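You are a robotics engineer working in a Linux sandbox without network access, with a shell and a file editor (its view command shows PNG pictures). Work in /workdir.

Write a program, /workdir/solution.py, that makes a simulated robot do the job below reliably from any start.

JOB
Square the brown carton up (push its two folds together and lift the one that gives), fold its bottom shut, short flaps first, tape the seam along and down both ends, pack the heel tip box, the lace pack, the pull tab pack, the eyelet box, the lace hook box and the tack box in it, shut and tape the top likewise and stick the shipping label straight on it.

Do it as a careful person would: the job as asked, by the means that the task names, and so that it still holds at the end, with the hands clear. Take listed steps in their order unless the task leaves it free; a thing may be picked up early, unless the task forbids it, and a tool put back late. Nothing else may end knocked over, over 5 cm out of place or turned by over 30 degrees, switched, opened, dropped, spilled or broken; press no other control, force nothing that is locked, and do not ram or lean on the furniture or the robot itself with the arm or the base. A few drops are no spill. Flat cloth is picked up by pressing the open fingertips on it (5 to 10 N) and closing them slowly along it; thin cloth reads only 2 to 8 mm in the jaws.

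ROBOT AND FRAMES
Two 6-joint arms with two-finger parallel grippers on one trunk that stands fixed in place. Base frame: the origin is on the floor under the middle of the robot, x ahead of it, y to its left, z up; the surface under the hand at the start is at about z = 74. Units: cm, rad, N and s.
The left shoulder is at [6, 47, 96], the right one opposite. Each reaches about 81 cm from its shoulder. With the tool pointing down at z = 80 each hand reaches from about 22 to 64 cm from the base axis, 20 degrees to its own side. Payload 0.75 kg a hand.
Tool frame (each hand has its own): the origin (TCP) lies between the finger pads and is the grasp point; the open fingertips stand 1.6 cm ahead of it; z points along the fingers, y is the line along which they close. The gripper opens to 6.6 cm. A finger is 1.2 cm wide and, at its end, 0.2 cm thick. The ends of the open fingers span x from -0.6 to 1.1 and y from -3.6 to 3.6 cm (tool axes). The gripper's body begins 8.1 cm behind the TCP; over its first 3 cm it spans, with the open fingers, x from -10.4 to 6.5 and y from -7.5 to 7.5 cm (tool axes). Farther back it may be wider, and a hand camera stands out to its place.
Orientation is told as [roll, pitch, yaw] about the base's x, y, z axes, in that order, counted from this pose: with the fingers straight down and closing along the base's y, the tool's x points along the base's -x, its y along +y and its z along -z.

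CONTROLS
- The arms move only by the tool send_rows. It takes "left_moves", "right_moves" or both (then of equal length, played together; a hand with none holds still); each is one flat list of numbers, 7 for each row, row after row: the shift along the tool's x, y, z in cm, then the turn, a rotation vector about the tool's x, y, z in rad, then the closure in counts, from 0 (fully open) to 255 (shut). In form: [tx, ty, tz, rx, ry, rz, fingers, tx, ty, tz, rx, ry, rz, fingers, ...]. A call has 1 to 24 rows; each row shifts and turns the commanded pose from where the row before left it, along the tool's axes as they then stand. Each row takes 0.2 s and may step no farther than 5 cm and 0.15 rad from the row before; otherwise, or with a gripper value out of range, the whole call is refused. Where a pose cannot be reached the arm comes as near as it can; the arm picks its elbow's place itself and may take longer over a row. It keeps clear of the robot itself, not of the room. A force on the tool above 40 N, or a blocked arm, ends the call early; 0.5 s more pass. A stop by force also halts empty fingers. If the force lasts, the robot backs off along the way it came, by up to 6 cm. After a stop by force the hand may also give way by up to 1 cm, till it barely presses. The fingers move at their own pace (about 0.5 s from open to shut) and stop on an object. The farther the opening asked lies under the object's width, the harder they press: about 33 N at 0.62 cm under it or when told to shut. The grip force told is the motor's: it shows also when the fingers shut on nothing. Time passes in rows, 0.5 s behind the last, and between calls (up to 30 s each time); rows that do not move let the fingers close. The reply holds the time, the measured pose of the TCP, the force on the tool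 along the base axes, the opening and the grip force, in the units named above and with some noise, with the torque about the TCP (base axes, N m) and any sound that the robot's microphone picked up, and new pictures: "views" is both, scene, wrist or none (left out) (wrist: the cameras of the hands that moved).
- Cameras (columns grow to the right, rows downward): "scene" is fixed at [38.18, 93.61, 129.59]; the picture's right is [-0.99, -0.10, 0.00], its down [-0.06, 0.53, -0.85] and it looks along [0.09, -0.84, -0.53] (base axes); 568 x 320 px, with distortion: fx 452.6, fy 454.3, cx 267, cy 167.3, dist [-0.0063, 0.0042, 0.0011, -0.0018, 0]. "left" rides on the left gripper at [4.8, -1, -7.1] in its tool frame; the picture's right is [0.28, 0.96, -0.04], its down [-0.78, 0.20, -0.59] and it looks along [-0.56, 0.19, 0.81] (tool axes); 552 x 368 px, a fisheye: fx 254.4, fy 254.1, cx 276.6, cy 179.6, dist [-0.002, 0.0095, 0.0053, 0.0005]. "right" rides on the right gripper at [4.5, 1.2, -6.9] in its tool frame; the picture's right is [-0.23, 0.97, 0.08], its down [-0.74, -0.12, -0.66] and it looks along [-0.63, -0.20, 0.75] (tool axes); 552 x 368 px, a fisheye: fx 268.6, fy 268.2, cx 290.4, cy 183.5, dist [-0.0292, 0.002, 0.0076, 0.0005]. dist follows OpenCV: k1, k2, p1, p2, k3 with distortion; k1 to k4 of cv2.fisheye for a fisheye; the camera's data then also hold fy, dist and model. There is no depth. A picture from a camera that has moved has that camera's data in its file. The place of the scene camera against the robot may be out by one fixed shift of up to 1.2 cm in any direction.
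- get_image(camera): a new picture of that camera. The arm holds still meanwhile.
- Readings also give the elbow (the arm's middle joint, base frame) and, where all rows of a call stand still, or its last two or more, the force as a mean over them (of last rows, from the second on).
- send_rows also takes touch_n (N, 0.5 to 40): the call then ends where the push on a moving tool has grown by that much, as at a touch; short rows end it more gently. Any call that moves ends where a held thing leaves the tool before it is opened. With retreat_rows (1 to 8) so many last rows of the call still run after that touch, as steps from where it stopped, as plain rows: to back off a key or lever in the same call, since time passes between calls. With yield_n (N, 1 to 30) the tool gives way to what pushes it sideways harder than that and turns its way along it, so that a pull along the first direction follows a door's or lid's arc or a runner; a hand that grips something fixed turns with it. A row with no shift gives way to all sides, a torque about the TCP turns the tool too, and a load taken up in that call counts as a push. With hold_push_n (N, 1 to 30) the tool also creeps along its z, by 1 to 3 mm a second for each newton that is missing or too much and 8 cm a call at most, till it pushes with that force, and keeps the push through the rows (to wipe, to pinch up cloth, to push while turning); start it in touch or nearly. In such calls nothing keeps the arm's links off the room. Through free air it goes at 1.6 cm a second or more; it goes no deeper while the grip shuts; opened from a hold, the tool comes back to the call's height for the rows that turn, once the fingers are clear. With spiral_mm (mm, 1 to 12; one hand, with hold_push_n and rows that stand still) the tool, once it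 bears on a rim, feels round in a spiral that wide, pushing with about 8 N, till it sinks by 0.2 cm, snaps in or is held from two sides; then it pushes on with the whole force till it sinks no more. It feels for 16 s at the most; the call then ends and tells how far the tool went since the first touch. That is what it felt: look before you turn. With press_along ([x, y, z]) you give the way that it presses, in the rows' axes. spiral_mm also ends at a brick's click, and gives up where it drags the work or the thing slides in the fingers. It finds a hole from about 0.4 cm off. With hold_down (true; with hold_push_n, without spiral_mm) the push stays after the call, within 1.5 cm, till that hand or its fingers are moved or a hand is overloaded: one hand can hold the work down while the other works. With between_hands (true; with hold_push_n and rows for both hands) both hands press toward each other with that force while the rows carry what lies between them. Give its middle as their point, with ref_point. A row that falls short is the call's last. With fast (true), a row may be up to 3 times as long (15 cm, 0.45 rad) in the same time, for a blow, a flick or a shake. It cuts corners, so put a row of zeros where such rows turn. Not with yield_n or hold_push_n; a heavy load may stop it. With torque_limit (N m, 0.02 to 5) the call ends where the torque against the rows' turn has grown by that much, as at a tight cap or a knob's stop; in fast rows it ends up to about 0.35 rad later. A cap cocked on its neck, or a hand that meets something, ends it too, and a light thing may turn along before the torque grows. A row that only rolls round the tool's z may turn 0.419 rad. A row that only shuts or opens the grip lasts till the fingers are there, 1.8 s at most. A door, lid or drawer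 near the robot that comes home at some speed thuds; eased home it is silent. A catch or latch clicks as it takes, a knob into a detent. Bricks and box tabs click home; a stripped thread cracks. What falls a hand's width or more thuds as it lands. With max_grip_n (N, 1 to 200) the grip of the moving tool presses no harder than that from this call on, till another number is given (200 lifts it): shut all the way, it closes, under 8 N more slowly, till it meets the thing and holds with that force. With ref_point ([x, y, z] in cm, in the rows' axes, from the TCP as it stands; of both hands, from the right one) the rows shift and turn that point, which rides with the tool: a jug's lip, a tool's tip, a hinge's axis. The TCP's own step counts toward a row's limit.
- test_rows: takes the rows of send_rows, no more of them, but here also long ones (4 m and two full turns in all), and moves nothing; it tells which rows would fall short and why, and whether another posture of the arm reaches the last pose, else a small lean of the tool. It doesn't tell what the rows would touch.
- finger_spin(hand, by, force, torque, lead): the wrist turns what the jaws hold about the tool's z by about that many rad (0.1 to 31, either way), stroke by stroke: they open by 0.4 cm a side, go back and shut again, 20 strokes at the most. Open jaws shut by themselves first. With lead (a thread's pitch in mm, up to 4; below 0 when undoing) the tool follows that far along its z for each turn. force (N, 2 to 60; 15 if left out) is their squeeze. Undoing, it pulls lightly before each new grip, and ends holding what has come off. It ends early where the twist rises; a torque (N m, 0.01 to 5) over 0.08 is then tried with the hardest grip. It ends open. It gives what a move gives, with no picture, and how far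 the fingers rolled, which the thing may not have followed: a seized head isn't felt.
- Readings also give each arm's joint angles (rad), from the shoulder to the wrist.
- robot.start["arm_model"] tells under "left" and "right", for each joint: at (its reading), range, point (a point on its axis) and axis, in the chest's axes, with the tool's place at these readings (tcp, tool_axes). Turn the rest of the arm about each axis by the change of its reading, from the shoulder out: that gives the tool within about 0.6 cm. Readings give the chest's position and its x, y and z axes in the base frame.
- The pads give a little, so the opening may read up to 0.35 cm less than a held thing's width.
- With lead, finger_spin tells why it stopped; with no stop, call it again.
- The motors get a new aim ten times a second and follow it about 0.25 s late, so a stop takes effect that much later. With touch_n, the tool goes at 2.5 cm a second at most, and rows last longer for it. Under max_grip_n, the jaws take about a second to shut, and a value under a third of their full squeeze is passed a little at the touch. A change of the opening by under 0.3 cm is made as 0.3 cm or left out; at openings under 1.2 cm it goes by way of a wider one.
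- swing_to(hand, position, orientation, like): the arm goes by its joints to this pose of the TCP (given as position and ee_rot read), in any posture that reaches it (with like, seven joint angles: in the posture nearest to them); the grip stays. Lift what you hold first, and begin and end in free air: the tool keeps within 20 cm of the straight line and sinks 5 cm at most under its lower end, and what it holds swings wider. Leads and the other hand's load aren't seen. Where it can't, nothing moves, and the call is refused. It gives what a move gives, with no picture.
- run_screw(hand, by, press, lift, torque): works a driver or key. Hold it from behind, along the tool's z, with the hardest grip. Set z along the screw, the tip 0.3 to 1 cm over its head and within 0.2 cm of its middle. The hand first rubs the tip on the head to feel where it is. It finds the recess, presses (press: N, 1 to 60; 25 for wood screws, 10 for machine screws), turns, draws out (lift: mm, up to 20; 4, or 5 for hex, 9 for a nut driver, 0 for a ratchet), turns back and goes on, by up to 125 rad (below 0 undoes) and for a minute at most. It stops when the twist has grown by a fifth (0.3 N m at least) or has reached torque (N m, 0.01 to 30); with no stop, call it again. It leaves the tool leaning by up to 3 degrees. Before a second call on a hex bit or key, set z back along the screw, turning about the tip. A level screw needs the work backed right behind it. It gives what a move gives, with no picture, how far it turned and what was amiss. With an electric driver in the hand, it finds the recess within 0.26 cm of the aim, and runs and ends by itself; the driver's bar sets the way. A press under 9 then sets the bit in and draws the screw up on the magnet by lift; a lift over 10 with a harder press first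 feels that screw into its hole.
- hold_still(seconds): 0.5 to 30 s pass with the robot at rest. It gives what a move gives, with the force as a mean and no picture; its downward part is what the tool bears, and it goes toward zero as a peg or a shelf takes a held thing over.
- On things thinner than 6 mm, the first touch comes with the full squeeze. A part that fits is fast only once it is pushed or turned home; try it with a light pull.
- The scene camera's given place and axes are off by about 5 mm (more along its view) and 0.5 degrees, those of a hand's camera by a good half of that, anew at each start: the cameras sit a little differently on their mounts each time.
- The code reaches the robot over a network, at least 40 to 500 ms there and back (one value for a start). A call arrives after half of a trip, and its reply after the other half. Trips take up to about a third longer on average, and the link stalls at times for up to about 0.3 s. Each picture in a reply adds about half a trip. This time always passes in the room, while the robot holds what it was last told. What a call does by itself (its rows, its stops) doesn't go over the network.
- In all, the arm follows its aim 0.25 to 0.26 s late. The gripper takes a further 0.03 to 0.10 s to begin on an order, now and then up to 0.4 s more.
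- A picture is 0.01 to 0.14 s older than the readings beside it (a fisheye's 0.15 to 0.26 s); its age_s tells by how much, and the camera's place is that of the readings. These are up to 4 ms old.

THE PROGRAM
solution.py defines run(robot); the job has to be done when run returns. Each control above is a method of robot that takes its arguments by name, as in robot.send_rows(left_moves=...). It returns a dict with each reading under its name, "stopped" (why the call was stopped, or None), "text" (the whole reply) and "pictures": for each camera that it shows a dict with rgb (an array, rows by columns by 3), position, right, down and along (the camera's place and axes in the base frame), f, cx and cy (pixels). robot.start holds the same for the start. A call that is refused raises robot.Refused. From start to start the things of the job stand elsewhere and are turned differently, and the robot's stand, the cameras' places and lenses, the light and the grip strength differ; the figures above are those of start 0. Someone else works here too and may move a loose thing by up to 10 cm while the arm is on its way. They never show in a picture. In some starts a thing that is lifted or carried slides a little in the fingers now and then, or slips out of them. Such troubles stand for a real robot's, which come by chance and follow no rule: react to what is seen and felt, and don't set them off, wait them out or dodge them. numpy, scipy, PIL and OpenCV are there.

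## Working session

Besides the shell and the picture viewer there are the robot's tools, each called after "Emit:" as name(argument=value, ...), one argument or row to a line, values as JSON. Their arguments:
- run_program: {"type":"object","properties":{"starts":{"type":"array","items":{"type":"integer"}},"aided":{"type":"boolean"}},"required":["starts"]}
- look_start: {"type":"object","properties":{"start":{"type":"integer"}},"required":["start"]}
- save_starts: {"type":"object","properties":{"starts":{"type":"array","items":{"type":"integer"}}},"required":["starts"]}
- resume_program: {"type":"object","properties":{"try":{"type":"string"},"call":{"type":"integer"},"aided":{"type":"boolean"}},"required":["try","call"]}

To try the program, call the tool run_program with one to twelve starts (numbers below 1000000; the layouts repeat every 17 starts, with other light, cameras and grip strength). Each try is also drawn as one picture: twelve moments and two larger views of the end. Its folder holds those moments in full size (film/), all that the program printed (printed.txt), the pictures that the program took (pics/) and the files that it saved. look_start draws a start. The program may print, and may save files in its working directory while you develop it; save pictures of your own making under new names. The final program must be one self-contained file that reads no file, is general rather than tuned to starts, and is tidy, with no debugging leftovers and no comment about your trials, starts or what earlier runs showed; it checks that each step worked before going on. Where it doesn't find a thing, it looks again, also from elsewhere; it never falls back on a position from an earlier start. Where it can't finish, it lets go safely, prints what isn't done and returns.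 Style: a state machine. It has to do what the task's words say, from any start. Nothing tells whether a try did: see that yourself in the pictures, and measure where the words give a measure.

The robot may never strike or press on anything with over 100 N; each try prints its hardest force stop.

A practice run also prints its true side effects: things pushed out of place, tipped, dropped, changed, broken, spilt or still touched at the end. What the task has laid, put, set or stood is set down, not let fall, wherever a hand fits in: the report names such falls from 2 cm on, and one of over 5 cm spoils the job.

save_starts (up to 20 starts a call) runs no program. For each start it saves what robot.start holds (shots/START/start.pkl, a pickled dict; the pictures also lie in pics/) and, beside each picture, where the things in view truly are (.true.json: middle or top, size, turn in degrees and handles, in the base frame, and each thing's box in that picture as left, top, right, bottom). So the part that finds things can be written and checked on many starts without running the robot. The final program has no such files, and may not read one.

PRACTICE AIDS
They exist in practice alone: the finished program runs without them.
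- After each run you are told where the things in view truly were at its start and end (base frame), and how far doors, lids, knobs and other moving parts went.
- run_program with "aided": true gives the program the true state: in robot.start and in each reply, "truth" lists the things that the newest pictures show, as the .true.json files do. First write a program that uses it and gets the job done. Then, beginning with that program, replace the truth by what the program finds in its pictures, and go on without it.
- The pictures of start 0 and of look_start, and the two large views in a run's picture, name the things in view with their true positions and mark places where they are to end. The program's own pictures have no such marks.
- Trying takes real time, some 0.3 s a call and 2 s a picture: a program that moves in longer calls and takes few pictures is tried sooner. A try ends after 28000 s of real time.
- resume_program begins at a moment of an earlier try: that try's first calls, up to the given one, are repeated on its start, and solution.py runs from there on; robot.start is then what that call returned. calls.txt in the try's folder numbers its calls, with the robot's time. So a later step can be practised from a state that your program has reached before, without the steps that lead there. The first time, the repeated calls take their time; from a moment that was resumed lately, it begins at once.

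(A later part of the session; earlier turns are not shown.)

```bash
cd /workdir && cat src/d_plan.py src/e_see.py
```

```text
FRAME = [(Pose((-10, 0, 63.3)), (30, 62, 20)), (Pose((6, 47, 88)), (7, 7, 10)), (Pose((6, -47, 88)), (7, 7, 10))]


def ball_gaps(a, ra, b, rb):
    """Least gap between two sets of balls."""
    d = (a ** 2).sum(-1)[..., None] + (b ** 2).sum(-1)[..., None, :] - 2 * a @ np.swapaxes(b, -1, -2)
    return (np.sqrt(np.maximum(d, 0)) - ra[:, None] - rb).min((-1, -2))


class Space:
    """What one arm has to keep clear of: things, the work (which its finger ends and load may touch) and the other arm."""
    LEVER = vec(55, 55, 45, 22, 24, 12)

    def __init__(self, arm, things, work=(), other=None, width=None):
        self.arm, self.other, self.width = arm, other, width
        self.things, self.work = Boxes(list(things) + FRAME), Boxes(work)

    def clearance(self, q):
        c, r = self.arm.balls(q, self.width)
        links = len(Arm.LINK_RADII)
        free = (self.things.distance(c) - r).min(-1)
        body = np.r_[FINGER_ENDS:len(r) - links - 1 - len(self.arm.load), len(r) - links - 1:len(r)]
        free = np.minimum(free, (self.work.distance(c[..., body, :]) - r[body]).min(-1))
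        free = np.minimum(free, ball_gaps(c[..., :-links - 1, :], r[:-links - 1], c[..., 2 - links:, :], r[2 - links:]))
        if self.other is not None:
            free = np.minimum(free, ball_gaps(c, r, *self.other) - 0.5)
        if self.arm.load_up is not None:
            free = np.minimum(free, 12 + 40 * (self.arm.link.sweep(q)[2] @ self.arm.load_up)[..., 2])
        return free

    def rate(self, ways, bias=0.0, margin=2.0):
        """Cost of each way (equally long lists of poses) in its better posture, and the joint angles along it."""
        link = self.arm.link
        q = link.solve(np.array([[a.p for a in way] for way in ways]), np.array([[a.R for a in way] for way in ways]))
        q = np.unwrap(q, axis=2)
        slack = link.slack(q - self.arm.offsets).min(-1)
        bend = np.abs(q[..., 4]).min(-1)
        jump = np.abs(np.diff(q[..., 3], axis=2, prepend=q[..., :1, 3])).max(-1)
        cost = bias + 30 * np.maximum(0.25 - slack, 0) ** 2 + 15 * np.maximum(0.5 - bend, 0) ** 2
        cost = cost + 0.03 * np.abs(q[:, :, 0] - self.arm.goal_q).sum(-1) + 0.1 * (q[:, :, 0, 4] < 0)
        cost += (np.maximum(link.span(q).max(-1) + 4 * self.arm.mass[0] - 54.5, 0) / 2.4) ** 2
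        cost[(slack < 0.03) | (bend < 0.17) | (jump > 1.3)] = np.inf
        usable = np.isfinite(cost)
        if usable.any():
            free = self.clearance(q[usable]).min(-1)
            cost[usable] += 4 * (np.maximum(margin - free, 0) / margin) ** 2 + 20 * np.maximum(-free, 0)
        best, each = cost.argmin(0), np.arange(len(ways))
        return cost[best, each], q[best, each]

    def route(self, start, end, margin=2.0):
        """Postures that lead from start to end through free air."""
        ends = self.clearance(np.array([start, end]))
        span = lambda a, b: np.linalg.norm((a - b) * self.LEVER, axis=-1)

        def reached(a, b):
            line = np.linspace(a, b, int(span(a, b) / 1.2) + 2)
            need = np.minimum(ends[0] + 0.04 * span(line, start), ends[1] + 0.04 * span(line, end)) - 0.15
            blocked = np.flatnonzero(self.clearance(line) < np.minimum(need, margin))
            return (line[max(blocked[0] - 2, 0)], False) if len(blocked) else (b, True)

        def branch(tree, i):
            return [] if i < 0 else branch(tree, tree[1][i]) + [tree[0][i]]

        def grow(tree, toward):
            i = int(span(np.array(tree[0]), toward).argmin())
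            q, whole = reached(tree[0][i], toward)
            tree[0].append(q)
            tree[1].append(i)
            return q, whole

        if reached(start, end)[1]:
            return [end]
        chance = np.random.default_rng(0)
        low = np.maximum(Linkage.LOW + 0.2, (-0.9, -1.2, 0.95, -3, -1.6, -3))
        high = np.minimum(Linkage.HIGH - 0.2, (1.7, 1.0, 2.7, 3, 1.9, 3))
        trees, found = (([start], [-1]), ([end], [-1])), []
        for n in range(900):
            spread = vec(0.4, 0.4, 0.4, 0.6, 0.6, 0.8) * min(0.5 + n / 60, 2.5)
            toward = start + (end - start) * chance.uniform(0, 1) + spread * (chance.normal(size=6) - (0, 0.7, 0.2, 0, 0, 0))
            if grow(trees[1 - n % 2], grow(trees[n % 2], np.clip(toward, low, high))[0])[1]:
                path = branch(trees[0], len(trees[0][0]) - 1) + branch(trees[1], len(trees[1][0]) - 1)[-2::-1]
                found.append(self.shorten(path, lambda a, b: reached(a, b)[1]))
            if len(found) >= 4 or (found and n > 100):
                return min(found, key=lambda path: span(np.array(path[1:]), np.array(path[:-1])).sum())[1:]
        raise Setback("the %s arm finds no free way" % self.arm.side)

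    @staticmethod
    def shorten(path, open_between):
        for _ in range(3):
            i = 1
            while i < len(path) - 1:
                if open_between(path[i - 1], path[i + 1]):
                    del path[i]
                    continue
                nearer = 0.7 * path[i] + 0.15 * (path[i - 1] + path[i + 1])
                if open_between(path[i - 1], nearer) and open_between(nearer, path[i + 1]):
                    path[i] = nearer
                i += 1
        return path


class Plan:
    """A way (a list of poses) for one hand or for each of the two, with the joint angles along it and what it costs."""

    def __init__(self, cost, ways, angles, choice=0, width=6.6):
        self.cost, self.ways, self.angles, self.choice, self.width = cost, ways, angles, choice, width

    def __lt__(self, other):
        return self.cost < other.cost

    def join(self, other, width):
        """This plan played together with one for the other hand."""
        angles = {**self.angles, **other.angles}
        apart = ball_gaps(*(part for arm, q in angles.items() for part in arm.balls(q, width))).min()
        crowding = max(2.5 - apart, 0) ** 2 + 20 * max(0.5 - apart, 0)
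        return Plan(self.cost + other.cost + crowding, {**self.ways, **other.ways}, angles, self.choice, width)


# Tints: red and blue against green, and how far they may stray in strength and in hue.
CARDBOARD, PAPER, GREY = (0.16, -0.28, 0.17, 0.11), (0.01, -0.02, 0.16, 0.12), (-0.02, -0.03, 0.13, 0.1)
PALE, TAPE = (0.03, -0.04, 0.2, 0.17), (0.33, -0.57, 0.22, 0.14)
VIVID = RED, YELLOW, GREEN, BLUE, PURPLE = ((0.72, -0.09, 0.36, 0.2), (0.04, -0.68, 0.36, 0.13), (-0.46, -0.32, 0.32, 0.14),
                                            (-0.4, 0.36, 0.36, 0.16), (0.2, 0.43, 0.3, 0.14))
ITEMS = {"heel tip box": ((7.08, 5.06, 3.54), YELLOW), "lace pack": ((8.59, 4.03, 2.52), GREEN),
         "pull tab pack": ((7.58, 4.03, 2.23), PURPLE), "eyelet box": ((6.08, 4.56, 3.03), BLUE),
         "lace hook box": ((5.56, 4.56, 3.03), PAPER), "tack box": ((5.56, 4.05, 2.83), RED)}
WORDS = {"lace hook box": "HOOKS"}


class Eye:
    """What is known of one camera beyond its data: how it truly sits, and its colour cast."""

    def __init__(self, arm=None):
        self.arm = arm
        self.mount = np.zeros(6)
        self.cast = np.zeros(2, np.float32)


class View(Camera):
    """A picture as the program uses it: with the posture it was taken in and what of the robot is in it."""
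    COARSE = 4

    def __init__(self, data, eye, arms):
        super().__init__(data)
        self.eye, self.given = eye, self.pose
        if eye.arm:
            self.reading = eye.arm.reading
            self.given = eye.arm.link.frames(self.reading)[2].inv() * self.pose
        self.place()
        self.colour = cv2.GaussianBlur(self.rgb.astype(np.float32), (0, 0), 0.7)
        self.cover = self.robot_depth(arms)

    def place(self):
        arm, mount = self.eye.arm, self.eye.mount
        self.pose = Pose(self.given.p + mount[:3], turn(mount[3:]) @ self.given.R)
        if arm:
            self.pose = arm.link.frames(self.reading + arm.offsets)[2] * self.pose

    def robot_depth(self, arms):
        """How far the camera sees, on a coarse grid, before it meets the robot or the rim of its lens."""
        grid = np.mgrid[:self.h:self.COARSE, :self.w:self.COARSE][::-1].transpose(1, 2, 0)
        rays = self.rays(grid.reshape(-1, 2))
        depth = np.minimum(Boxes(FRAME).depths(self.pose.p, rays).min(0), 999)
        for arm in arms:
            middles, radii = arm.balls(arm.q, loaded=False)
            away = np.linalg.norm(middles - self.pose.p, axis=1)
            along = rays @ (middles - self.pose.p).T
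            hit = (along > 0) & (away ** 2 - along ** 2 < (radii + 0.008 * away) ** 2) & (away > radii + 1.5)
            depth = np.minimum(depth, np.where(hit, along - radii, 999).min(1))
        depth = depth.reshape(grid.shape[:2]) * (cv2.blur(self.colour.max(2), (9, 9))[::self.COARSE, ::self.COARSE] > 9)
        return cv2.erode(depth.astype(np.float32), np.ones((3, 3)))

    def hide(self, boxes):
        """Leave out what lies behind a thing."""
        grid = np.mgrid[:self.h:self.COARSE, :self.w:self.COARSE][::-1].reshape(2, -1).T
        self.cover = np.minimum(self.cover, boxes.depths(self.pose.p, self.rays(grid)).min(0).reshape(self.cover.shape) + 1.5)

    def shows(self, points, pixels=None):
        """Which of the points are in the picture and not behind the robot."""
        pixels = self.project(points) if pixels is None else pixels
        cell = np.clip((pixels / self.COARSE + 0.5).astype(int), 0, np.subtract(self.cover.shape[::-1], 1))
        line = points - self.pose.p
        away = np.linalg.norm(line, axis=-1)
        inside = (pixels > 1).all(-1) & (pixels < (self.w - 2, self.h - 2)).all(-1) & (line @ self.pose.R[:, 2] > 0.3 * away)
        return inside & (self.cover[cell[..., 1], cell[..., 0]] > away)

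    def hues(self, colours):
        """Red and blue against green, as logarithms, without the camera's cast."""
        logs = np.log(colours + 0.1 * colours.max(-1, keepdims=True) + 3)
        return logs[..., ::2] - logs[..., 1:2] - self.eye.cast

    def likeness(self, colours, tint):
        """How much each colour is like a tint, from 0 to 1."""
        red, blue, along, across = tint
        way, hues = unit((red, blue)), self.hues(colours)
        if tint in VIVID:
            hues = hues / np.maximum(hues @ way / math.hypot(red, blue), 1)[..., None]
        off = (hues - (red, blue)) @ np.array([way / along, way[::-1] * (1, -1) / across]).T
        like = 1 / (1 + (off ** 2).sum(-1) ** 2)
        return like * np.clip(colours.max(-1) / 60 - 2.9, 0, 1) if tint is PAPER else like

    def edges(self, pixels, normals, outline, reach, tint):
        """Across each contour point, how far out the thing ends in the picture, and how plainly."""
        steps = np.arange(-reach - 3, reach + 3.1, 0.5)
        line = sample(self.colour, pixels[:, None] + normals[:, None] * steps[:, None])
        like = self.likeness(line, tint)
        change = np.linalg.norm(line[:, 8:-4] - line[:, 4:-8], axis=2) / (np.linalg.norm(line[:, 6:-6], axis=2) + 30)
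        inner, outer = like[:, :-12], like[:, 12:]
        plain = np.sqrt(change) * inner * (1 - 0.8 * outer * outline[:, None] * (reach > 5 and tint is not GREY))
        at = (plain * (1 - 0.3 * (steps[6:-6] / reach) ** 2)).argmax(1)
        each = np.arange(len(at))
        near = line[each[:, None], at[:, None] + np.arange(13)]
        slope = np.maximum((np.diff(near, axis=1) * (near[:, -1:] - near[:, :1])).sum(2), 0) ** 2
        return steps[at + 6] + slope @ np.arange(-2.75, 3, 0.5) / (slope.sum(1) + 1e-9), plain[each, at]


class Fit:
    """Adjusts numbers until the contours of the boxes that they describe lie on the edges in the pictures."""
    PLAIN = 0.16

    def __init__(self, views, shape, start, spread, tint, spacing=0.8, slip=1.5):
        self.views, self.shape, self.tint, self.spacing, self.slip = views, shape, tint, spacing, slip
        self.start, self.spread = np.array(start, float), np.array(spread, float)
        self.x = self.start.copy()
        self.shifts = np.zeros((len(views), 2))

    def marks(self, boxes, reach):
        """For each picture the contour points, their normals, the edge pixels found for them and how plain those are."""
        for view, shift in zip(self.views, self.shifts):
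            index, local, pixels, normals, behind = boxes.contour(view, self.spacing)
            seen = view.shows(boxes.place(index, local), pixels) & (behind > (1.5 if reach < 6 else 99))
            index, local, pixels, normals = index[seen], local[seen], pixels[seen] + shift, normals[seen]
            out, plain = view.edges(pixels, normals, np.isinf(behind[seen]), reach, self.tint) if seen.any() else np.zeros((2, 0))
            yield index, local / boxes.half[index], normals, pixels + normals * out[:, None], plain

    def misses(self, x, marks):
        boxes = self.shape(x)
        return np.concatenate([((view.project(boxes.place(index, share * boxes.half[index])) - found) * normals).sum(1)
                               for view, (index, share, normals, found, _) in zip(self.views, marks)])

    def support(self, flap):
        """How well the pictures bear out the contours, and the fluted free edge of one box that is a flap."""
        boxes = self.shape(self.x)
        marks = list(self.marks(boxes, 3))
        plain = np.concatenate([mark[4] for mark in marks])
        total = (np.minimum(plain / self.PLAIN / 2, 1) / (1 + (self.misses(self.x, marks) / 2) ** 4) - 0.75).sum()
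        rim = boxes.parts[flap][0](boxes.half[flap] * np.linspace((-0.9, 0, 1), (0.9, 0, 1), 16))
        for view, shift in zip(self.views, self.shifts):
            pixels, sight = view.project(rim), rim - view.pose.p
            seen = view.shows(rim, pixels) & (boxes.depths(view.pose.p, unit(sight)).min(0) > np.linalg.norm(sight, axis=1) - 0.8)
            across = unit(pixels[-1] - pixels[0])[::-1] * (1, -1)
            line = sample(view.colour, (pixels + shift)[:, None] + across * np.arange(-3, 4)[:, None])
            contrast = np.linalg.norm(np.ptp(line, axis=1), axis=1) / (np.linalg.norm(line.mean(1), axis=1) + 30)
            total += (np.minimum(contrast * view.likeness(line, self.tint).max(1) / 0.15, 2) - 1)[seen].sum()
        return total

    def run(self, *reaches):
        n = len(self.x)
        for reach in reaches:
            marks = list(self.marks(self.shape(self.x), reach))
            miss = self.misses(self.x, marks)
            plain = np.concatenate([mark[4] for mark in marks]) > self.PLAIN
            slopes = np.array([(self.misses(self.x + nudge, marks) - miss) * 100 for nudge in np.diag(self.spread) / 100]).T
            slopes = np.hstack([slopes, block_diag(*(mark[2] * self.slip for mark in marks))])
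            was = np.r_[(self.x - self.start) / self.spread, 0 * self.shifts.ravel()]
            step, scale = np.r_[np.zeros(n), self.shifts.ravel() / self.slip], max(0.6, reach / 5)
            for _ in range(8):
                weighted = slopes.T * (plain / (scale ** 2 + (miss + slopes @ step) ** 2) / 4)
                step = np.linalg.solve(weighted @ slopes + np.eye(len(step)), -weighted @ miss - was)
            self.x = self.x + step[:n] * self.spread
            self.shifts = step[n:].reshape(-1, 2) * self.slip
            self.left = miss + slopes @ step
            self.points = len(miss)
            self.share = (plain & (np.abs(self.left) < 1.5)).sum() / (self.points + 10)
        self.shape(self.x)
        return self


def plan_grid(middle, span, cell, yaw=0.0):
    """A square grid of level points round a middle, its rows along the yaw."""
    steps = np.arange(-round(span / cell), round(span / cell) + 1) * cell
    return Pose(middle, rz(yaw))(np.stack([*np.meshgrid(steps, steps), np.zeros((len(steps),) * 2)], -1))


def plan_view(views, grid, tint):
    """How much each point of a grid has a tint, as a mean over the pictures in which the nearer ones count more."""
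    total, weight = 0, 0.02
    for view in views:
        pixels = view.project(grid)
        share = view.shows(grid, pixels) * (40 / np.linalg.norm(grid - view.pose.p, axis=-1)) ** 2
        total, weight = total + share * view.likeness(sample(view.colour, pixels), tint), weight + share
    return (total / weight).astype(np.float32)


def oblong(half, middle=(0, 0)):
    return lambda xy: (np.abs(xy - middle[:2]) - half[:2]).max(-1)


def matches(grid, yaws, size, *layers, count=1):
    """The best unlike poses, with scores, in which shapes are filled and their rims are not; a layer is (plan, shape, rim)."""
    cell = norm(grid[0, 1] - grid[0, 0])
    yaws = np.radians(yaws)
    scores = np.zeros((len(yaws), *grid.shape[:2]), np.float32)
    for score, yaw in zip(scores, yaws):
        for plan, shape, rim in layers:
            out = shape(plan_grid((0, 0, 0), size, cell, -yaw)[..., :2])
            inside = np.clip(0.5 - out / cell, 0, 1)
            around = np.clip(0.5 - (out - rim) / cell, 0, 1) - inside
            score += cv2.filter2D(plan, -1, np.float32(inside / inside.sum() - around / around.sum()), borderType=cv2.BORDER_REPLICATE)
    found = []
    for _ in range(count):
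        k, i, j = np.unravel_index(scores.argmax(), scores.shape)
        found.append((scores[k, i, j], Pose(grid[i, j], rz(yaws[k]))))
        alike = np.abs(wrap(yaws - yaws[k], len(yaws) * (yaws[1] - yaws[0]))) < 0.8
        scores[alike[:, None, None] & (np.linalg.norm(grid - grid[i, j], axis=2) < size / 2)] = -9
    return found


def locate(views, parts, tint, guesses, doubt, reaches=(12, 6, 3, 3), spacing=0.4):
    """The best fit of a level thing from scored guesses, with doubts in x, y, z, yaw and scale: how sure, pose, scale."""
    found = []
    for score, guess in guesses:
        place = lambda x: Pose(guess.p + x[:3], rz(x[3]) @ guess.R)
        shape = lambda x: Boxes((place(x) * Pose(part.p * x[4], part.R), np.multiply(half, x[4])) for part, half in parts)
        fit = Fit(views, shape, (0, 0, 0, 0, 1), doubt, tint, spacing, 0.8).run(*reaches)
        found.append((fit.share + score / 2 - abs(fit.x[4] - 1), fit.share, place(fit.x), fit.x[4]))
    return max(found, key=lambda entry: entry[0])[1:]


def filled(plan, cells):
    return cv2.morphologyEx(plan, cv2.MORPH_CLOSE, np.ones((cells, cells)))


def find_flat_carton(views, table):
    grid = plan_grid((50, 5, table), 45, 1.0)
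    plan = plan_view(views, grid, (*CARDBOARD[:2], 0.22, 0.18))
    score, pose = matches(grid, range(-180, 0, 4), 31, (plan, oblong(((LONG + SHORT) / 2, RIM[FRONT] + FLAP)), 4))[0]
    return score, vec(*pose(-SHORT / 2, 0, 0)[:2], yaw_of(pose), table)


def find_word(views, word, half, near, span):
    """A pale face with a dark word on it, on the level of a place and within a span of it: how sure, and its pose."""
    cell = half[0] / 28
    grid, spots = plan_grid(near, span + 4, cell), plan_grid((0, 0, 0), 36, 1)
    face = np.zeros((290, 290), np.uint8)
    face[66:224, 44:246] = 255
    ink = cv2.putText(np.zeros_like(face), word, (58, 134), cv2.FONT_HERSHEY_SIMPLEX, 1.63, 255, 5)
    ink = cv2.GaussianBlur(np.float32(cv2.line(ink, (84, 183), (206, 183), 42, 14)), (0, 0), 4)
    found = []
    for view in views:
        colours = sample(view.colour, view.project(grid))
        ground = filled(colours, 13)
        pale = np.float32(view.likeness(ground, PALE) * view.shows(grid))
        dark = cv2.GaussianBlur(1 - (colours.mean(2) + 20) / (ground.mean(2) + 20), (0, 0), 0.7)
        squarely = 0.85 + 0.15 * unit(view.pose.p - grid)[..., 2]
        for yaw in np.radians(np.arange(0, 360, 5)):
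            at = 145 + (spots @ rz(yaw))[..., :2] * (4, -4)
            weight = np.float32(sample(face, at)) / sample(face, at).sum()
            mark = sample(ink, at) - (sample(ink, at) * weight).sum()
            mean = lambda plan, kernel=1: cv2.filter2D(plan, -1, weight * kernel)
            score = mean(dark, mark) / np.sqrt((np.abs(mean(dark ** 2) - mean(dark) ** 2) + 1e-4) * (weight * mark ** 2).sum())
            score *= np.minimum(2 * mean(pale), 1) * squarely
            found.append((score.max(), Pose(grid.reshape(-1, 3)[score.argmax()], rz(yaw))))
    return max(found, key=lambda entry: entry[0])


def edge_tint(name):
    """The tint of an item in the shade too."""
    return PALE if ITEMS[name][1] is PAPER else ITEMS[name][1]


def find_item(views, name, half, near, span, size_doubt=0.015):
    """An item of these half sizes, on the level of a place and within a span of it; its pose is that of its lower face."""
    top, parts, doubt = UP * 2 * half[2], [(Pose(UP * half[2]), half)], (0.5, 0.5, 0.25, 0.1, size_doubt)
    if name in WORDS and half[0] > half[1] > half[2]:
        match, pose = find_word(views, WORDS[name], half, near + top, span)
        return 2.5 * (match - 0.69) + locate(views, parts, PALE, [(0, pose.moved(-top))], doubt, (4, 3))[0] / 2, pose.moved(-top), 1.0
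    grid = plan_grid(near + top, span + 5, 0.2)
    plan = plan_view(views, grid, ITEMS[name][1])
    face, words = (filled(plan, 5), oblong(half), 0.8), (1.5 * (filled(plan, 5) - plan), oblong(half * (0.75, 0.6, 1)), 0.8)
    guesses = [(score, pose.moved(-top)) for score, pose in matches(grid, range(0, 180, 6), 6, face, words, count=4)]
    return locate(views, parts, edge_tint(name), guesses, doubt)


def find_tumbled(views, name, half, near, span, size_doubt=0.015):
    """An item that may lie on another face than these half sizes say: how sure, its pose, and its half sizes as it lies."""
    sure, pose, scale = find_item(views, name, half, near, span, size_doubt)
    found = [(sure, pose, half * scale)]
    for sizes in np.sort(half)[np.array([[2, 1, 0], [2, 0, 1], [1, 0, 2]])]:
        if found[0][0] < 0.7 and sizes[2] != half[2]:
            sure, pose, scale = find_item(views, name, sizes, near, span, size_doubt)
            found.append((sure - 0.1, pose, sizes * scale))
    return max(found, key=lambda entry: entry[0])


def find_gun(views, near, span):
    grid = plan_grid(near + UP * 5, span + 12, 0.4)
    handle = oblong(GUN_RED[0][1], GUN_RED[0][0].p - ROLL_AXLE)
    shape = lambda xy: np.minimum(np.linalg.norm(xy, axis=-1) - HUB, handle(xy))
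    guesses = matches(grid, range(0, 360, 6), 21, (plan_view(views, grid, RED), shape, 1.5), count=2)
    return locate(views, GUN_RED, RED, [(score, pose * Pose(-ROLL_AXLE - UP * 2.1)) for score, pose in guesses], (1, 1, 0.3, 0.1, 0.001))


def find_label(views, near, span):
    grid = plan_grid(near, span + 8, 0.3)
    guesses = matches(grid, range(-90, 90, 6), 9, (filled(plan_view(views, grid, PAPER), 7), oblong(LABEL), 1.2), count=3)
    return locate(views, [(Pose(), LABEL)], PAPER, guesses, (1, 1, 0.3, 0.1, 0.005))


def find_leaflet(views, table, table_tint):
    grid = plan_grid((72, 5, table), 55, 1.0)
    plan = plan_view(views, grid, GREY) - plan_view(views, grid, table_tint)
    guesses = matches(grid, range(-60, 60, 4), 26, (plan / 2, oblong((3, LEAFLET[0][1][1]), vec(3, 0)), 3), count=3)
    return locate(views, LEAFLET, GREY, guesses, (2, 2, 0.2, 0.1, 0.02), (20, 10, 5, 3), 1.5)


def find_board(views, table):
    grid = plan_grid((52, 25, table + BOARD[2] * 2), 45, 0.7)
    load = sum(plan_view(views, grid + UP * 2, ITEMS[name][1]) for name in ("heel tip box", "pull tab pack"))
    guesses = matches(grid, range(0, 180, 6), 20, (filled(plan_view(views, grid, GREY), 11), oblong(BOARD), 2.5), (6 * load, oblong(BOARD), 2.5), count=4)
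    return locate(views, [(Pose(-BOARD * UP), BOARD)], GREY, guesses, (1.5, 1.5, 0.2, 0.1, 0.04), (20, 10, 5, 3), 1.0)


def find_table_top(views, carton, table):
    """The tint of the table round the flat carton, and the outline of what has that tint."""
    middle = vec(*carton.middle()[:2], table)
    grid = plan_grid(middle, 70, 1.0)
    ring = grid[np.abs(carton.boxes().distance(grid) - 3) < 1.5][None]
    tint = (*np.median(np.vstack([view.hues(sample(view.colour, view.project(ring)))[view.shows(ring)] for view in views]), 0), 0.2, 0.1)
    top = cv2.morphologyEx(plan_view(views, grid, tint), cv2.MORPH_OPEN, np.ones((4, 4))) > 0.5
    return tint, cv2.convexHull(np.float32(grid[top][:, :2]))


def calibrate(views, eyes, guess):
    """Find the joints' offsets and the cameras' true places and casts from pictures of the flat carton."""
    def shape(x):
        for eye, numbers in zip(eyes, x[4:].reshape(-1, 12)):
            eye.mount = numbers[:6]
            if eye.arm:
                eye.arm.offsets = numbers[6:]
        for view in views:
            view.place()
        return carton_boxes(lying(*x[:4]), FLAT)

    card = plan_grid(Carton(lying(*guess), FLAT).middle(), 9, 1.0)
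    spread = [3, 3, 0.1, 1]
    for eye in eyes:
        hues = np.vstack([view.hues(sample(view.colour, view.project(card)))[view.shows(card)] for view in views if view.eye is eye])
        if len(hues) > 50:
            eye.cast = eye.cast + np.median(hues, 0) - CARDBOARD[:2]
        spread += [*np.repeat((0.25, 0.005) if eye.arm else (0.8, 0.01), 3), 0.03, 0.015, 0.015, 0.05, 0.04, 0.05]
    return Fit(views, shape, np.r_[guess, np.zeros(12 * len(eyes))], spread, CARDBOARD, 1.0, 0.5).run(45, 30, 15, 6, 3, 3)


def fit_carton(views, expected, taped, shift=(0, 0, 0)):
    """The fit of a carton that is about as expected, and that carton; taped are the ends that are known to be shut."""
    def carton(x):
        seen = Carton(expected.pose, x[3], expected.folds).at(*x[:3])
        seen.upper_folds()[:] = x[4:]
        return seen

    loose = expected.stands() and expected.upper_end() not in taped
    spread = [4, 4, 0.3, 0.02 if taped or expected.is_flat() else 0.25] + [0.3 if loose else 0.02] * 4
    start = np.r_[expected.site() + shift, expected.corner, expected.upper_folds()]
    fit = Fit(views, lambda x: carton(x).boxes(), start, spread, CARDBOARD, 0.8, 1.0).run(50, 35, 20, 10, 6)
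    folds = np.radians(np.arange(-32, 108, 4))
    for i, flap in enumerate(expected.upper_parts() if loose else (), 4):
        support = []
        for fit.x[i] in folds:
            support.append(fit.support(flap) - min(((fit.x[i] - start[i]) / 0.2) ** 2, 6))
        fit.x[i] = fit.start[i] = folds[np.argmax(support)]
    return fit.run(5, 3, 3), carton(fit.x)
```

```bash
cd /workdir && cat src/f_work.py; (python3 tmp/i4.py stock,see > tmp/a.txt 2>&1; python3 tmp/i4.py inside > tmp/b.txt 2>&1) > /dev/null 2>&1 &
```

```text
class Worker(Body):
    """The arms in the room: what stands where, and planned moves among it."""
    LIMIT = 14

    def __init__(self, robot):
        super().__init__(robot)
        self.table = 74.0
        self.outline = None
        self.carton = None
        self.things = {}
        self.setbacks = 0

    @staticmethod
    def check(holds, complaint):
        if not holds:
            raise Setback(complaint)

    def other(self, arm):
        return self.right if arm is self.left else self.left

    def space(self, arm, touch=(), without=(), width=None, other=None, extra=()):
        """The room for one arm, with the other one in a posture; the parts of the carton go by their numbers."""
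        groups = dict(self.things, extra=extra, table=[(Pose((60, 0, self.table - 10)), (60, 90, 10))])
        groups.update({k: [part] for k, part in enumerate(self.carton.boxes().parts if self.carton else ())})
        named = lambda name, names: name in names or (isinstance(name, int) and "carton" in names)
        parts = lambda touched: [part for name, group in groups.items() for part in group
                                 if not named(name, without) and named(name, touch) == touched]
        return Space(arm, parts(False), parts(True), None if other is None else self.other(arm).balls(other), width)

    def rated(self, arm, ways, bias=0.0, margin=2.0, **room):
        cost, q = self.space(arm, **room).rate(ways, np.asarray(bias), margin)
        return [Plan(cost[i], {arm: way}, {arm: q[i]}, i, room.get("width")) for i, way in enumerate(ways)]

    def plan(self, arm, ways, bias=0.0, **room):
        """The best of these ways for one hand."""
        return min(self.rated(arm, ways, bias, **room))

    def plan_both(self, ways, bias=0.0, arms=None, **room):
        """The best of these ways for both hands, each a list of pairs of poses."""
        first, second = (self.rated(arm, [[pair[i] for pair in way] for way in ways], np.divide(bias, 2), **room)
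                         for i, arm in enumerate(arms or self.arms.values()))
        return self.best_together(zip(first, second), room["width"])

    def plan_each(self, ways, **room):
        """The best way for each hand out of its own, such that the two keep apart."""
        return self.best_together(itertools.product(*(sorted(self.rated(arm, own, **room))[:20] for arm, own in ways.items())), room["width"])

    @staticmethod
    def best_together(pairs, width):
        best = Plan(math.inf, {}, {})
        for first, second in sorted(pairs, key=lambda pair: pair[0].cost + pair[1].cost):
            if first.cost + second.cost < best.cost:
                best = min(best, first.join(second, width))
        return best

    def begin(self, plan, *grips, pace=4.0):
        """Bring the hands to where a plan begins, and a hand that has no part in it out of the way."""
        if plan.cost > self.LIMIT:
            raise Setback("the hands have no room to work")
        for arm, q in plan.angles.items():
            idle = self.other(arm)
            if idle not in plan.angles and ball_gaps(*arm.balls(q), *idle.balls(idle.goal_q)).min() < 5:
                self.park(idle)
        self.travel({arm: q[0] for arm, q in plan.angles.items()}, *grips, pace=pace)

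    def follow(self, plan, first, last=None, **options):
        self.go({arm: way[first:last] for arm, way in plan.ways.items()}, **options)

    def press(self, pushes, force, give):
        """Move each hand on in its direction till it bears with this force, or its arm gives by so much."""
        for _ in range(6):
            steps = {arm: min((force + arm.force @ way) / 25, give + (arm.pose.p - arm.goal.p) @ way) for arm, way in pushes.items()}
            if max(steps.values()) > 0.12:
                self.go({arm: [arm.goal.moved(step * pushes[arm])] for arm, step in steps.items() if step > 0.12})
        print("   pressed", [(round(-arm.force @ way), round((arm.goal.p - arm.pose.p) @ way, 1)) for arm, way in pushes.items()])

    def follow_pressing(self, plan, first, last, **options):
        """Go on with a plan, as far off it as pressing has brought the hands."""
        self.go({arm: [pose.moved(arm.goal.p - way[first - 1].p) for pose in way[first:last]] for arm, way in plan.ways.items()}, **options)

    def go(self, ways, **options):
        if not self.move(ways, **options):
            raise Setback(self.halt)

    def wait(self, seconds):
        self.take(self.robot.hold_still(seconds=seconds))

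    def set_grip(self, arms, grip, **options):
        self.go({arm: [(None, grip), None, None] for arm in arms}, **options)

    def travel(self, goals, *grips, pace=4.0):
        """Bring arms to their postures through free air, and set their fingers on the way."""
        grips = dict(zip(goals, itertools.cycle(grips or [arm.grip for arm in goals])))

        def route(arm, other):
            space = self.space(arm, width=max(arm.width, 6.6 * (1 - grips[arm] / 255)), other=other)
            return [arm.goal_q] + space.route(arm.goal_q, goals[arm])

        def swept(arm, path):
            middles, radii = arm.balls(np.vstack([np.linspace(a, b, 8) for a, b in zip(path, path[1:])]), 6.6)
            return middles[:, ::2].reshape(-1, 3), np.tile(radii[::2], len(middles))

        def arrives(paths, again=2):
            for arm in paths:
                arm.trim = np.zeros(6)
            ways = {arm: [(stage, grips[arm]) for q in path[1:] for stage in (q, None)] for arm, path in paths.items()}
            self.check(self.move(ways, pace=pace) or self.halt == self.OUT_OF_REACH, self.halt)
            for arm in paths:
                if np.abs(arm.q - goals[arm]).max() > 0.15 or norm(arm.pose.p - arm.link.frames(goals[arm])[2].p) > 1:
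                    print("   astray", arm.side, arm.q - goals[arm])
                    self.anchor(arm)
                    self.check(again, "the %s arm does not get through" % arm.side)
                    arrives({arm: route(arm, self.other(arm).goal_q)}, again - 1)

        room = lambda arm: ball_gaps(*arm.balls(goals[arm]), *self.other(arm).balls(self.other(arm).goal_q))
        order = sorted(goals, key=room, reverse=True)
        if len(goals) == 2:
            paths = {arm: route(arm, None) for arm in goals}
            if ball_gaps(*swept(self.left, paths[self.left]), *swept(self.right, paths[self.right])) > 5:
                return arrives(paths)
            if room(order[0]) < 2:
                self.park(order[1])
        for arm in order:
            arrives({arm: route(arm, self.other(arm).goal_q)})

    def park(self, *arms):
        self.travel({arm: arm.link.postures(Pose(arm.link.shoulder * (1, 0.9, 1) + (30, 0, 8), aim(0, 90)))[0] for arm in arms})


class Watcher(Worker):
    """Looking: where to look from, and what the pictures tell of the room."""

    def __init__(self, robot):
        super().__init__(robot)
        self.eyes = {"left": Eye(self.left), "right": Eye(self.right), "scene": Eye()}
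        self.taped = set()
        self.doubts = []

    def pictures(self, *names):
        return [View(self.robot.get_image(camera=name)["pictures"][name], self.eyes[name], self.arms.values()) for name in names]

    def glances(self, arm, target, away, dips=(25, 40, 55, 70, 85), other=None):
        """Postures in which the hand's camera has a free view of a place: their costs, angles and lines of sight."""
        s = arm.link.sign
        gaze, eye = axes(vec(-0.27, -0.13 * s, 0.95), x=vec(1, 0, 0)).T, vec(4.65, 1.1 * s, -7)
        lines = [aim(heading, dip) for dip in dips for heading in np.arange(0, 360, 22 / math.cos(rad(min(dip, 76))))]
        frames = [(line @ rz(roll), away * far) for line in lines for roll in np.arange(10) * math.pi / 5 for far in (0.85, 1, 1.25)]
        sight, far = np.array([R[:, 2] for R, _ in frames]), np.array([d for _, d in frames])
        space = self.space(arm, width=6.6, other=self.other(arm).goal_q if other is None else other)
        cost, q = space.rate([[Pose(target - R[:, 2] * d - R @ gaze @ eye, R @ gaze)] for R, d in frames], 2 * np.abs(far / away - 1), 4.0)
        between = target - sight[:, None] * (far[:, None] * np.linspace(0.2, 1, 6))[..., None]
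        cost += 3 * (ball_gaps(between, np.full(6, 3.0), *space.other) < 0)
        return cost, q[:, 0], sight

    def look(self, *wishes):
        """Pictures by the hands' cameras; a wish is (arm, place, about how far from it, about what line of sight)."""
        goals = {}
        for arm, target, away, sight in wishes:
            other = goals.get(self.other(arm), self.other(arm).goal_q * (len(wishes) == 1))
            cost, q, lines = self.glances(arm, np.asarray(target, float), away, other=other)
            cost += 8 * (1 - lines @ unit(sight)) + 0.15 * np.abs(q - arm.goal_q).sum(1)
            if cost.min() > 25:
                raise Setback("the %s hand finds no place to look from" % arm.side)
            goals[arm] = q[cost.argmin()]
        self.travel(goals, OPEN)
        return self.pictures(*(arm.side for arm in goals))

    def look_round(self, arm, target, count=8):
        """Pictures of a place from postures that are as unlike as can be."""
        self.park(self.other(arm))
        cost, q, _ = self.glances(arm, target, 33, (40, 55, 70, 85))
        q, chosen, views = q[cost < max(2.0, np.sort(cost)[20])], [arm.goal_q], []
        for _ in range(count):
            chosen.append(q[np.min([np.linalg.norm((q - c) * (2, 2, 2, 1, 1.3, 0.6), axis=1) for c in chosen], 0).argmax()])
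        del chosen[0]
        while chosen:
            self.travel({arm: chosen.pop(int(np.argmin([np.abs(c - arm.goal_q).sum() for c in chosen])))})
            views += self.pictures(arm.side)
        return views

    def search(self, name, arm, place, away, finder, views=()):
        """Find a thing in the pictures at hand, or else in new ones of a place and from round about it. Gives its pose and size."""
        views = list(views)
        for x, y in [(0, 0)] * (1 + bool(views)) + [(-1, -1), (1, 1), (-1, 1), (1, -1)]:
            if views:
                sure, pose, scale = finder(views, 11 + 6 * abs(x))
                print("   search", name, sure, pose.p)
                if sure > 0.45:
                    return pose, scale
            views += self.look((arm, np.add(place, (7 * x, 7 * y, 0)), away * (1 + abs(x) / 4), (0.3 * x, 0.3 * y, -1)))
            views[-1].hide(self.carton.boxes())
        raise Setback("the %s is not to be found" % name)

    def confirm(self, name, arm, pose, parts, tint):
        """Make sure that a thing has not been moved while the hand was on its way to it. Gives how far off it is seen."""
        sure, seen, _ = locate(self.pictures(arm.side), parts, tint, [(0, pose)], (0.5, 0.5, 0.08, 0.1, 0.02))
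        off = (seen(parts[0][0].p) - pose(parts[0][0].p)) * (1, 1, 0)
        print("   confirm", name, sure, seen.p - pose.p, yaw_of(seen) - yaw_of(pose))
        self.check(sure > 0.25 - 0.07 * self.setbacks and norm(off) < 0.9 + 0.2 * self.setbacks, "the %s is no longer where it was" % name)
        return off * (sure > 0.65)

    def see_carton(self, views=()):
        """Find the carton anew, about as it is believed to be or else as it may have been left. Gives the pictures."""
        views, expected = list(views), dict.fromkeys([self.carton] + self.doubts)
        for swing in (0, 35):
            if swing or not views:
                views += self.look(*((arm, self.carton.middle(), 36 + swing / 5, aim(arm.link.sign * (45 + swing), 50 + swing / 2)[:, 2])
                                     for arm in self.arms.values() if not len(arm.load))) + self.pictures("scene")
            shifts = itertools.product((-7, 0, 7), (-7, 0, 7), (-0.35, 0.35)) if swing else [(0, 0, 0)]
            fit, carton, _ = max(((*fit_carton(views, carton, self.taped, shift), carton is not self.carton) for shift in shifts for carton in expected),
                                 key=lambda found: found[0].share - 0.12 * found[2])
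            print("   carton share %.2f" % fit.share)
            if fit.share > (0.45 if swing else 0.6):
                self.carton, self.doubts = carton, [carton]
                return views
        raise Setback("the carton is not to be made out")

    def confirm_carton(self):
        """Make sure that the carton has not been moved while the hands were on their way."""
        for names in (["scene"], SIDES):
            fit = Fit(self.pictures(*names), lambda x: self.carton.at(*x).boxes(), self.carton.site(), (0.2, 0.2, 0.02), CARDBOARD, slip=0.7)
            print("   confirm carton", fit.run(5, 3).share, fit.points)
            if fit.share > 0.45:
                return
        raise Setback("the carton is no longer where it was")
```

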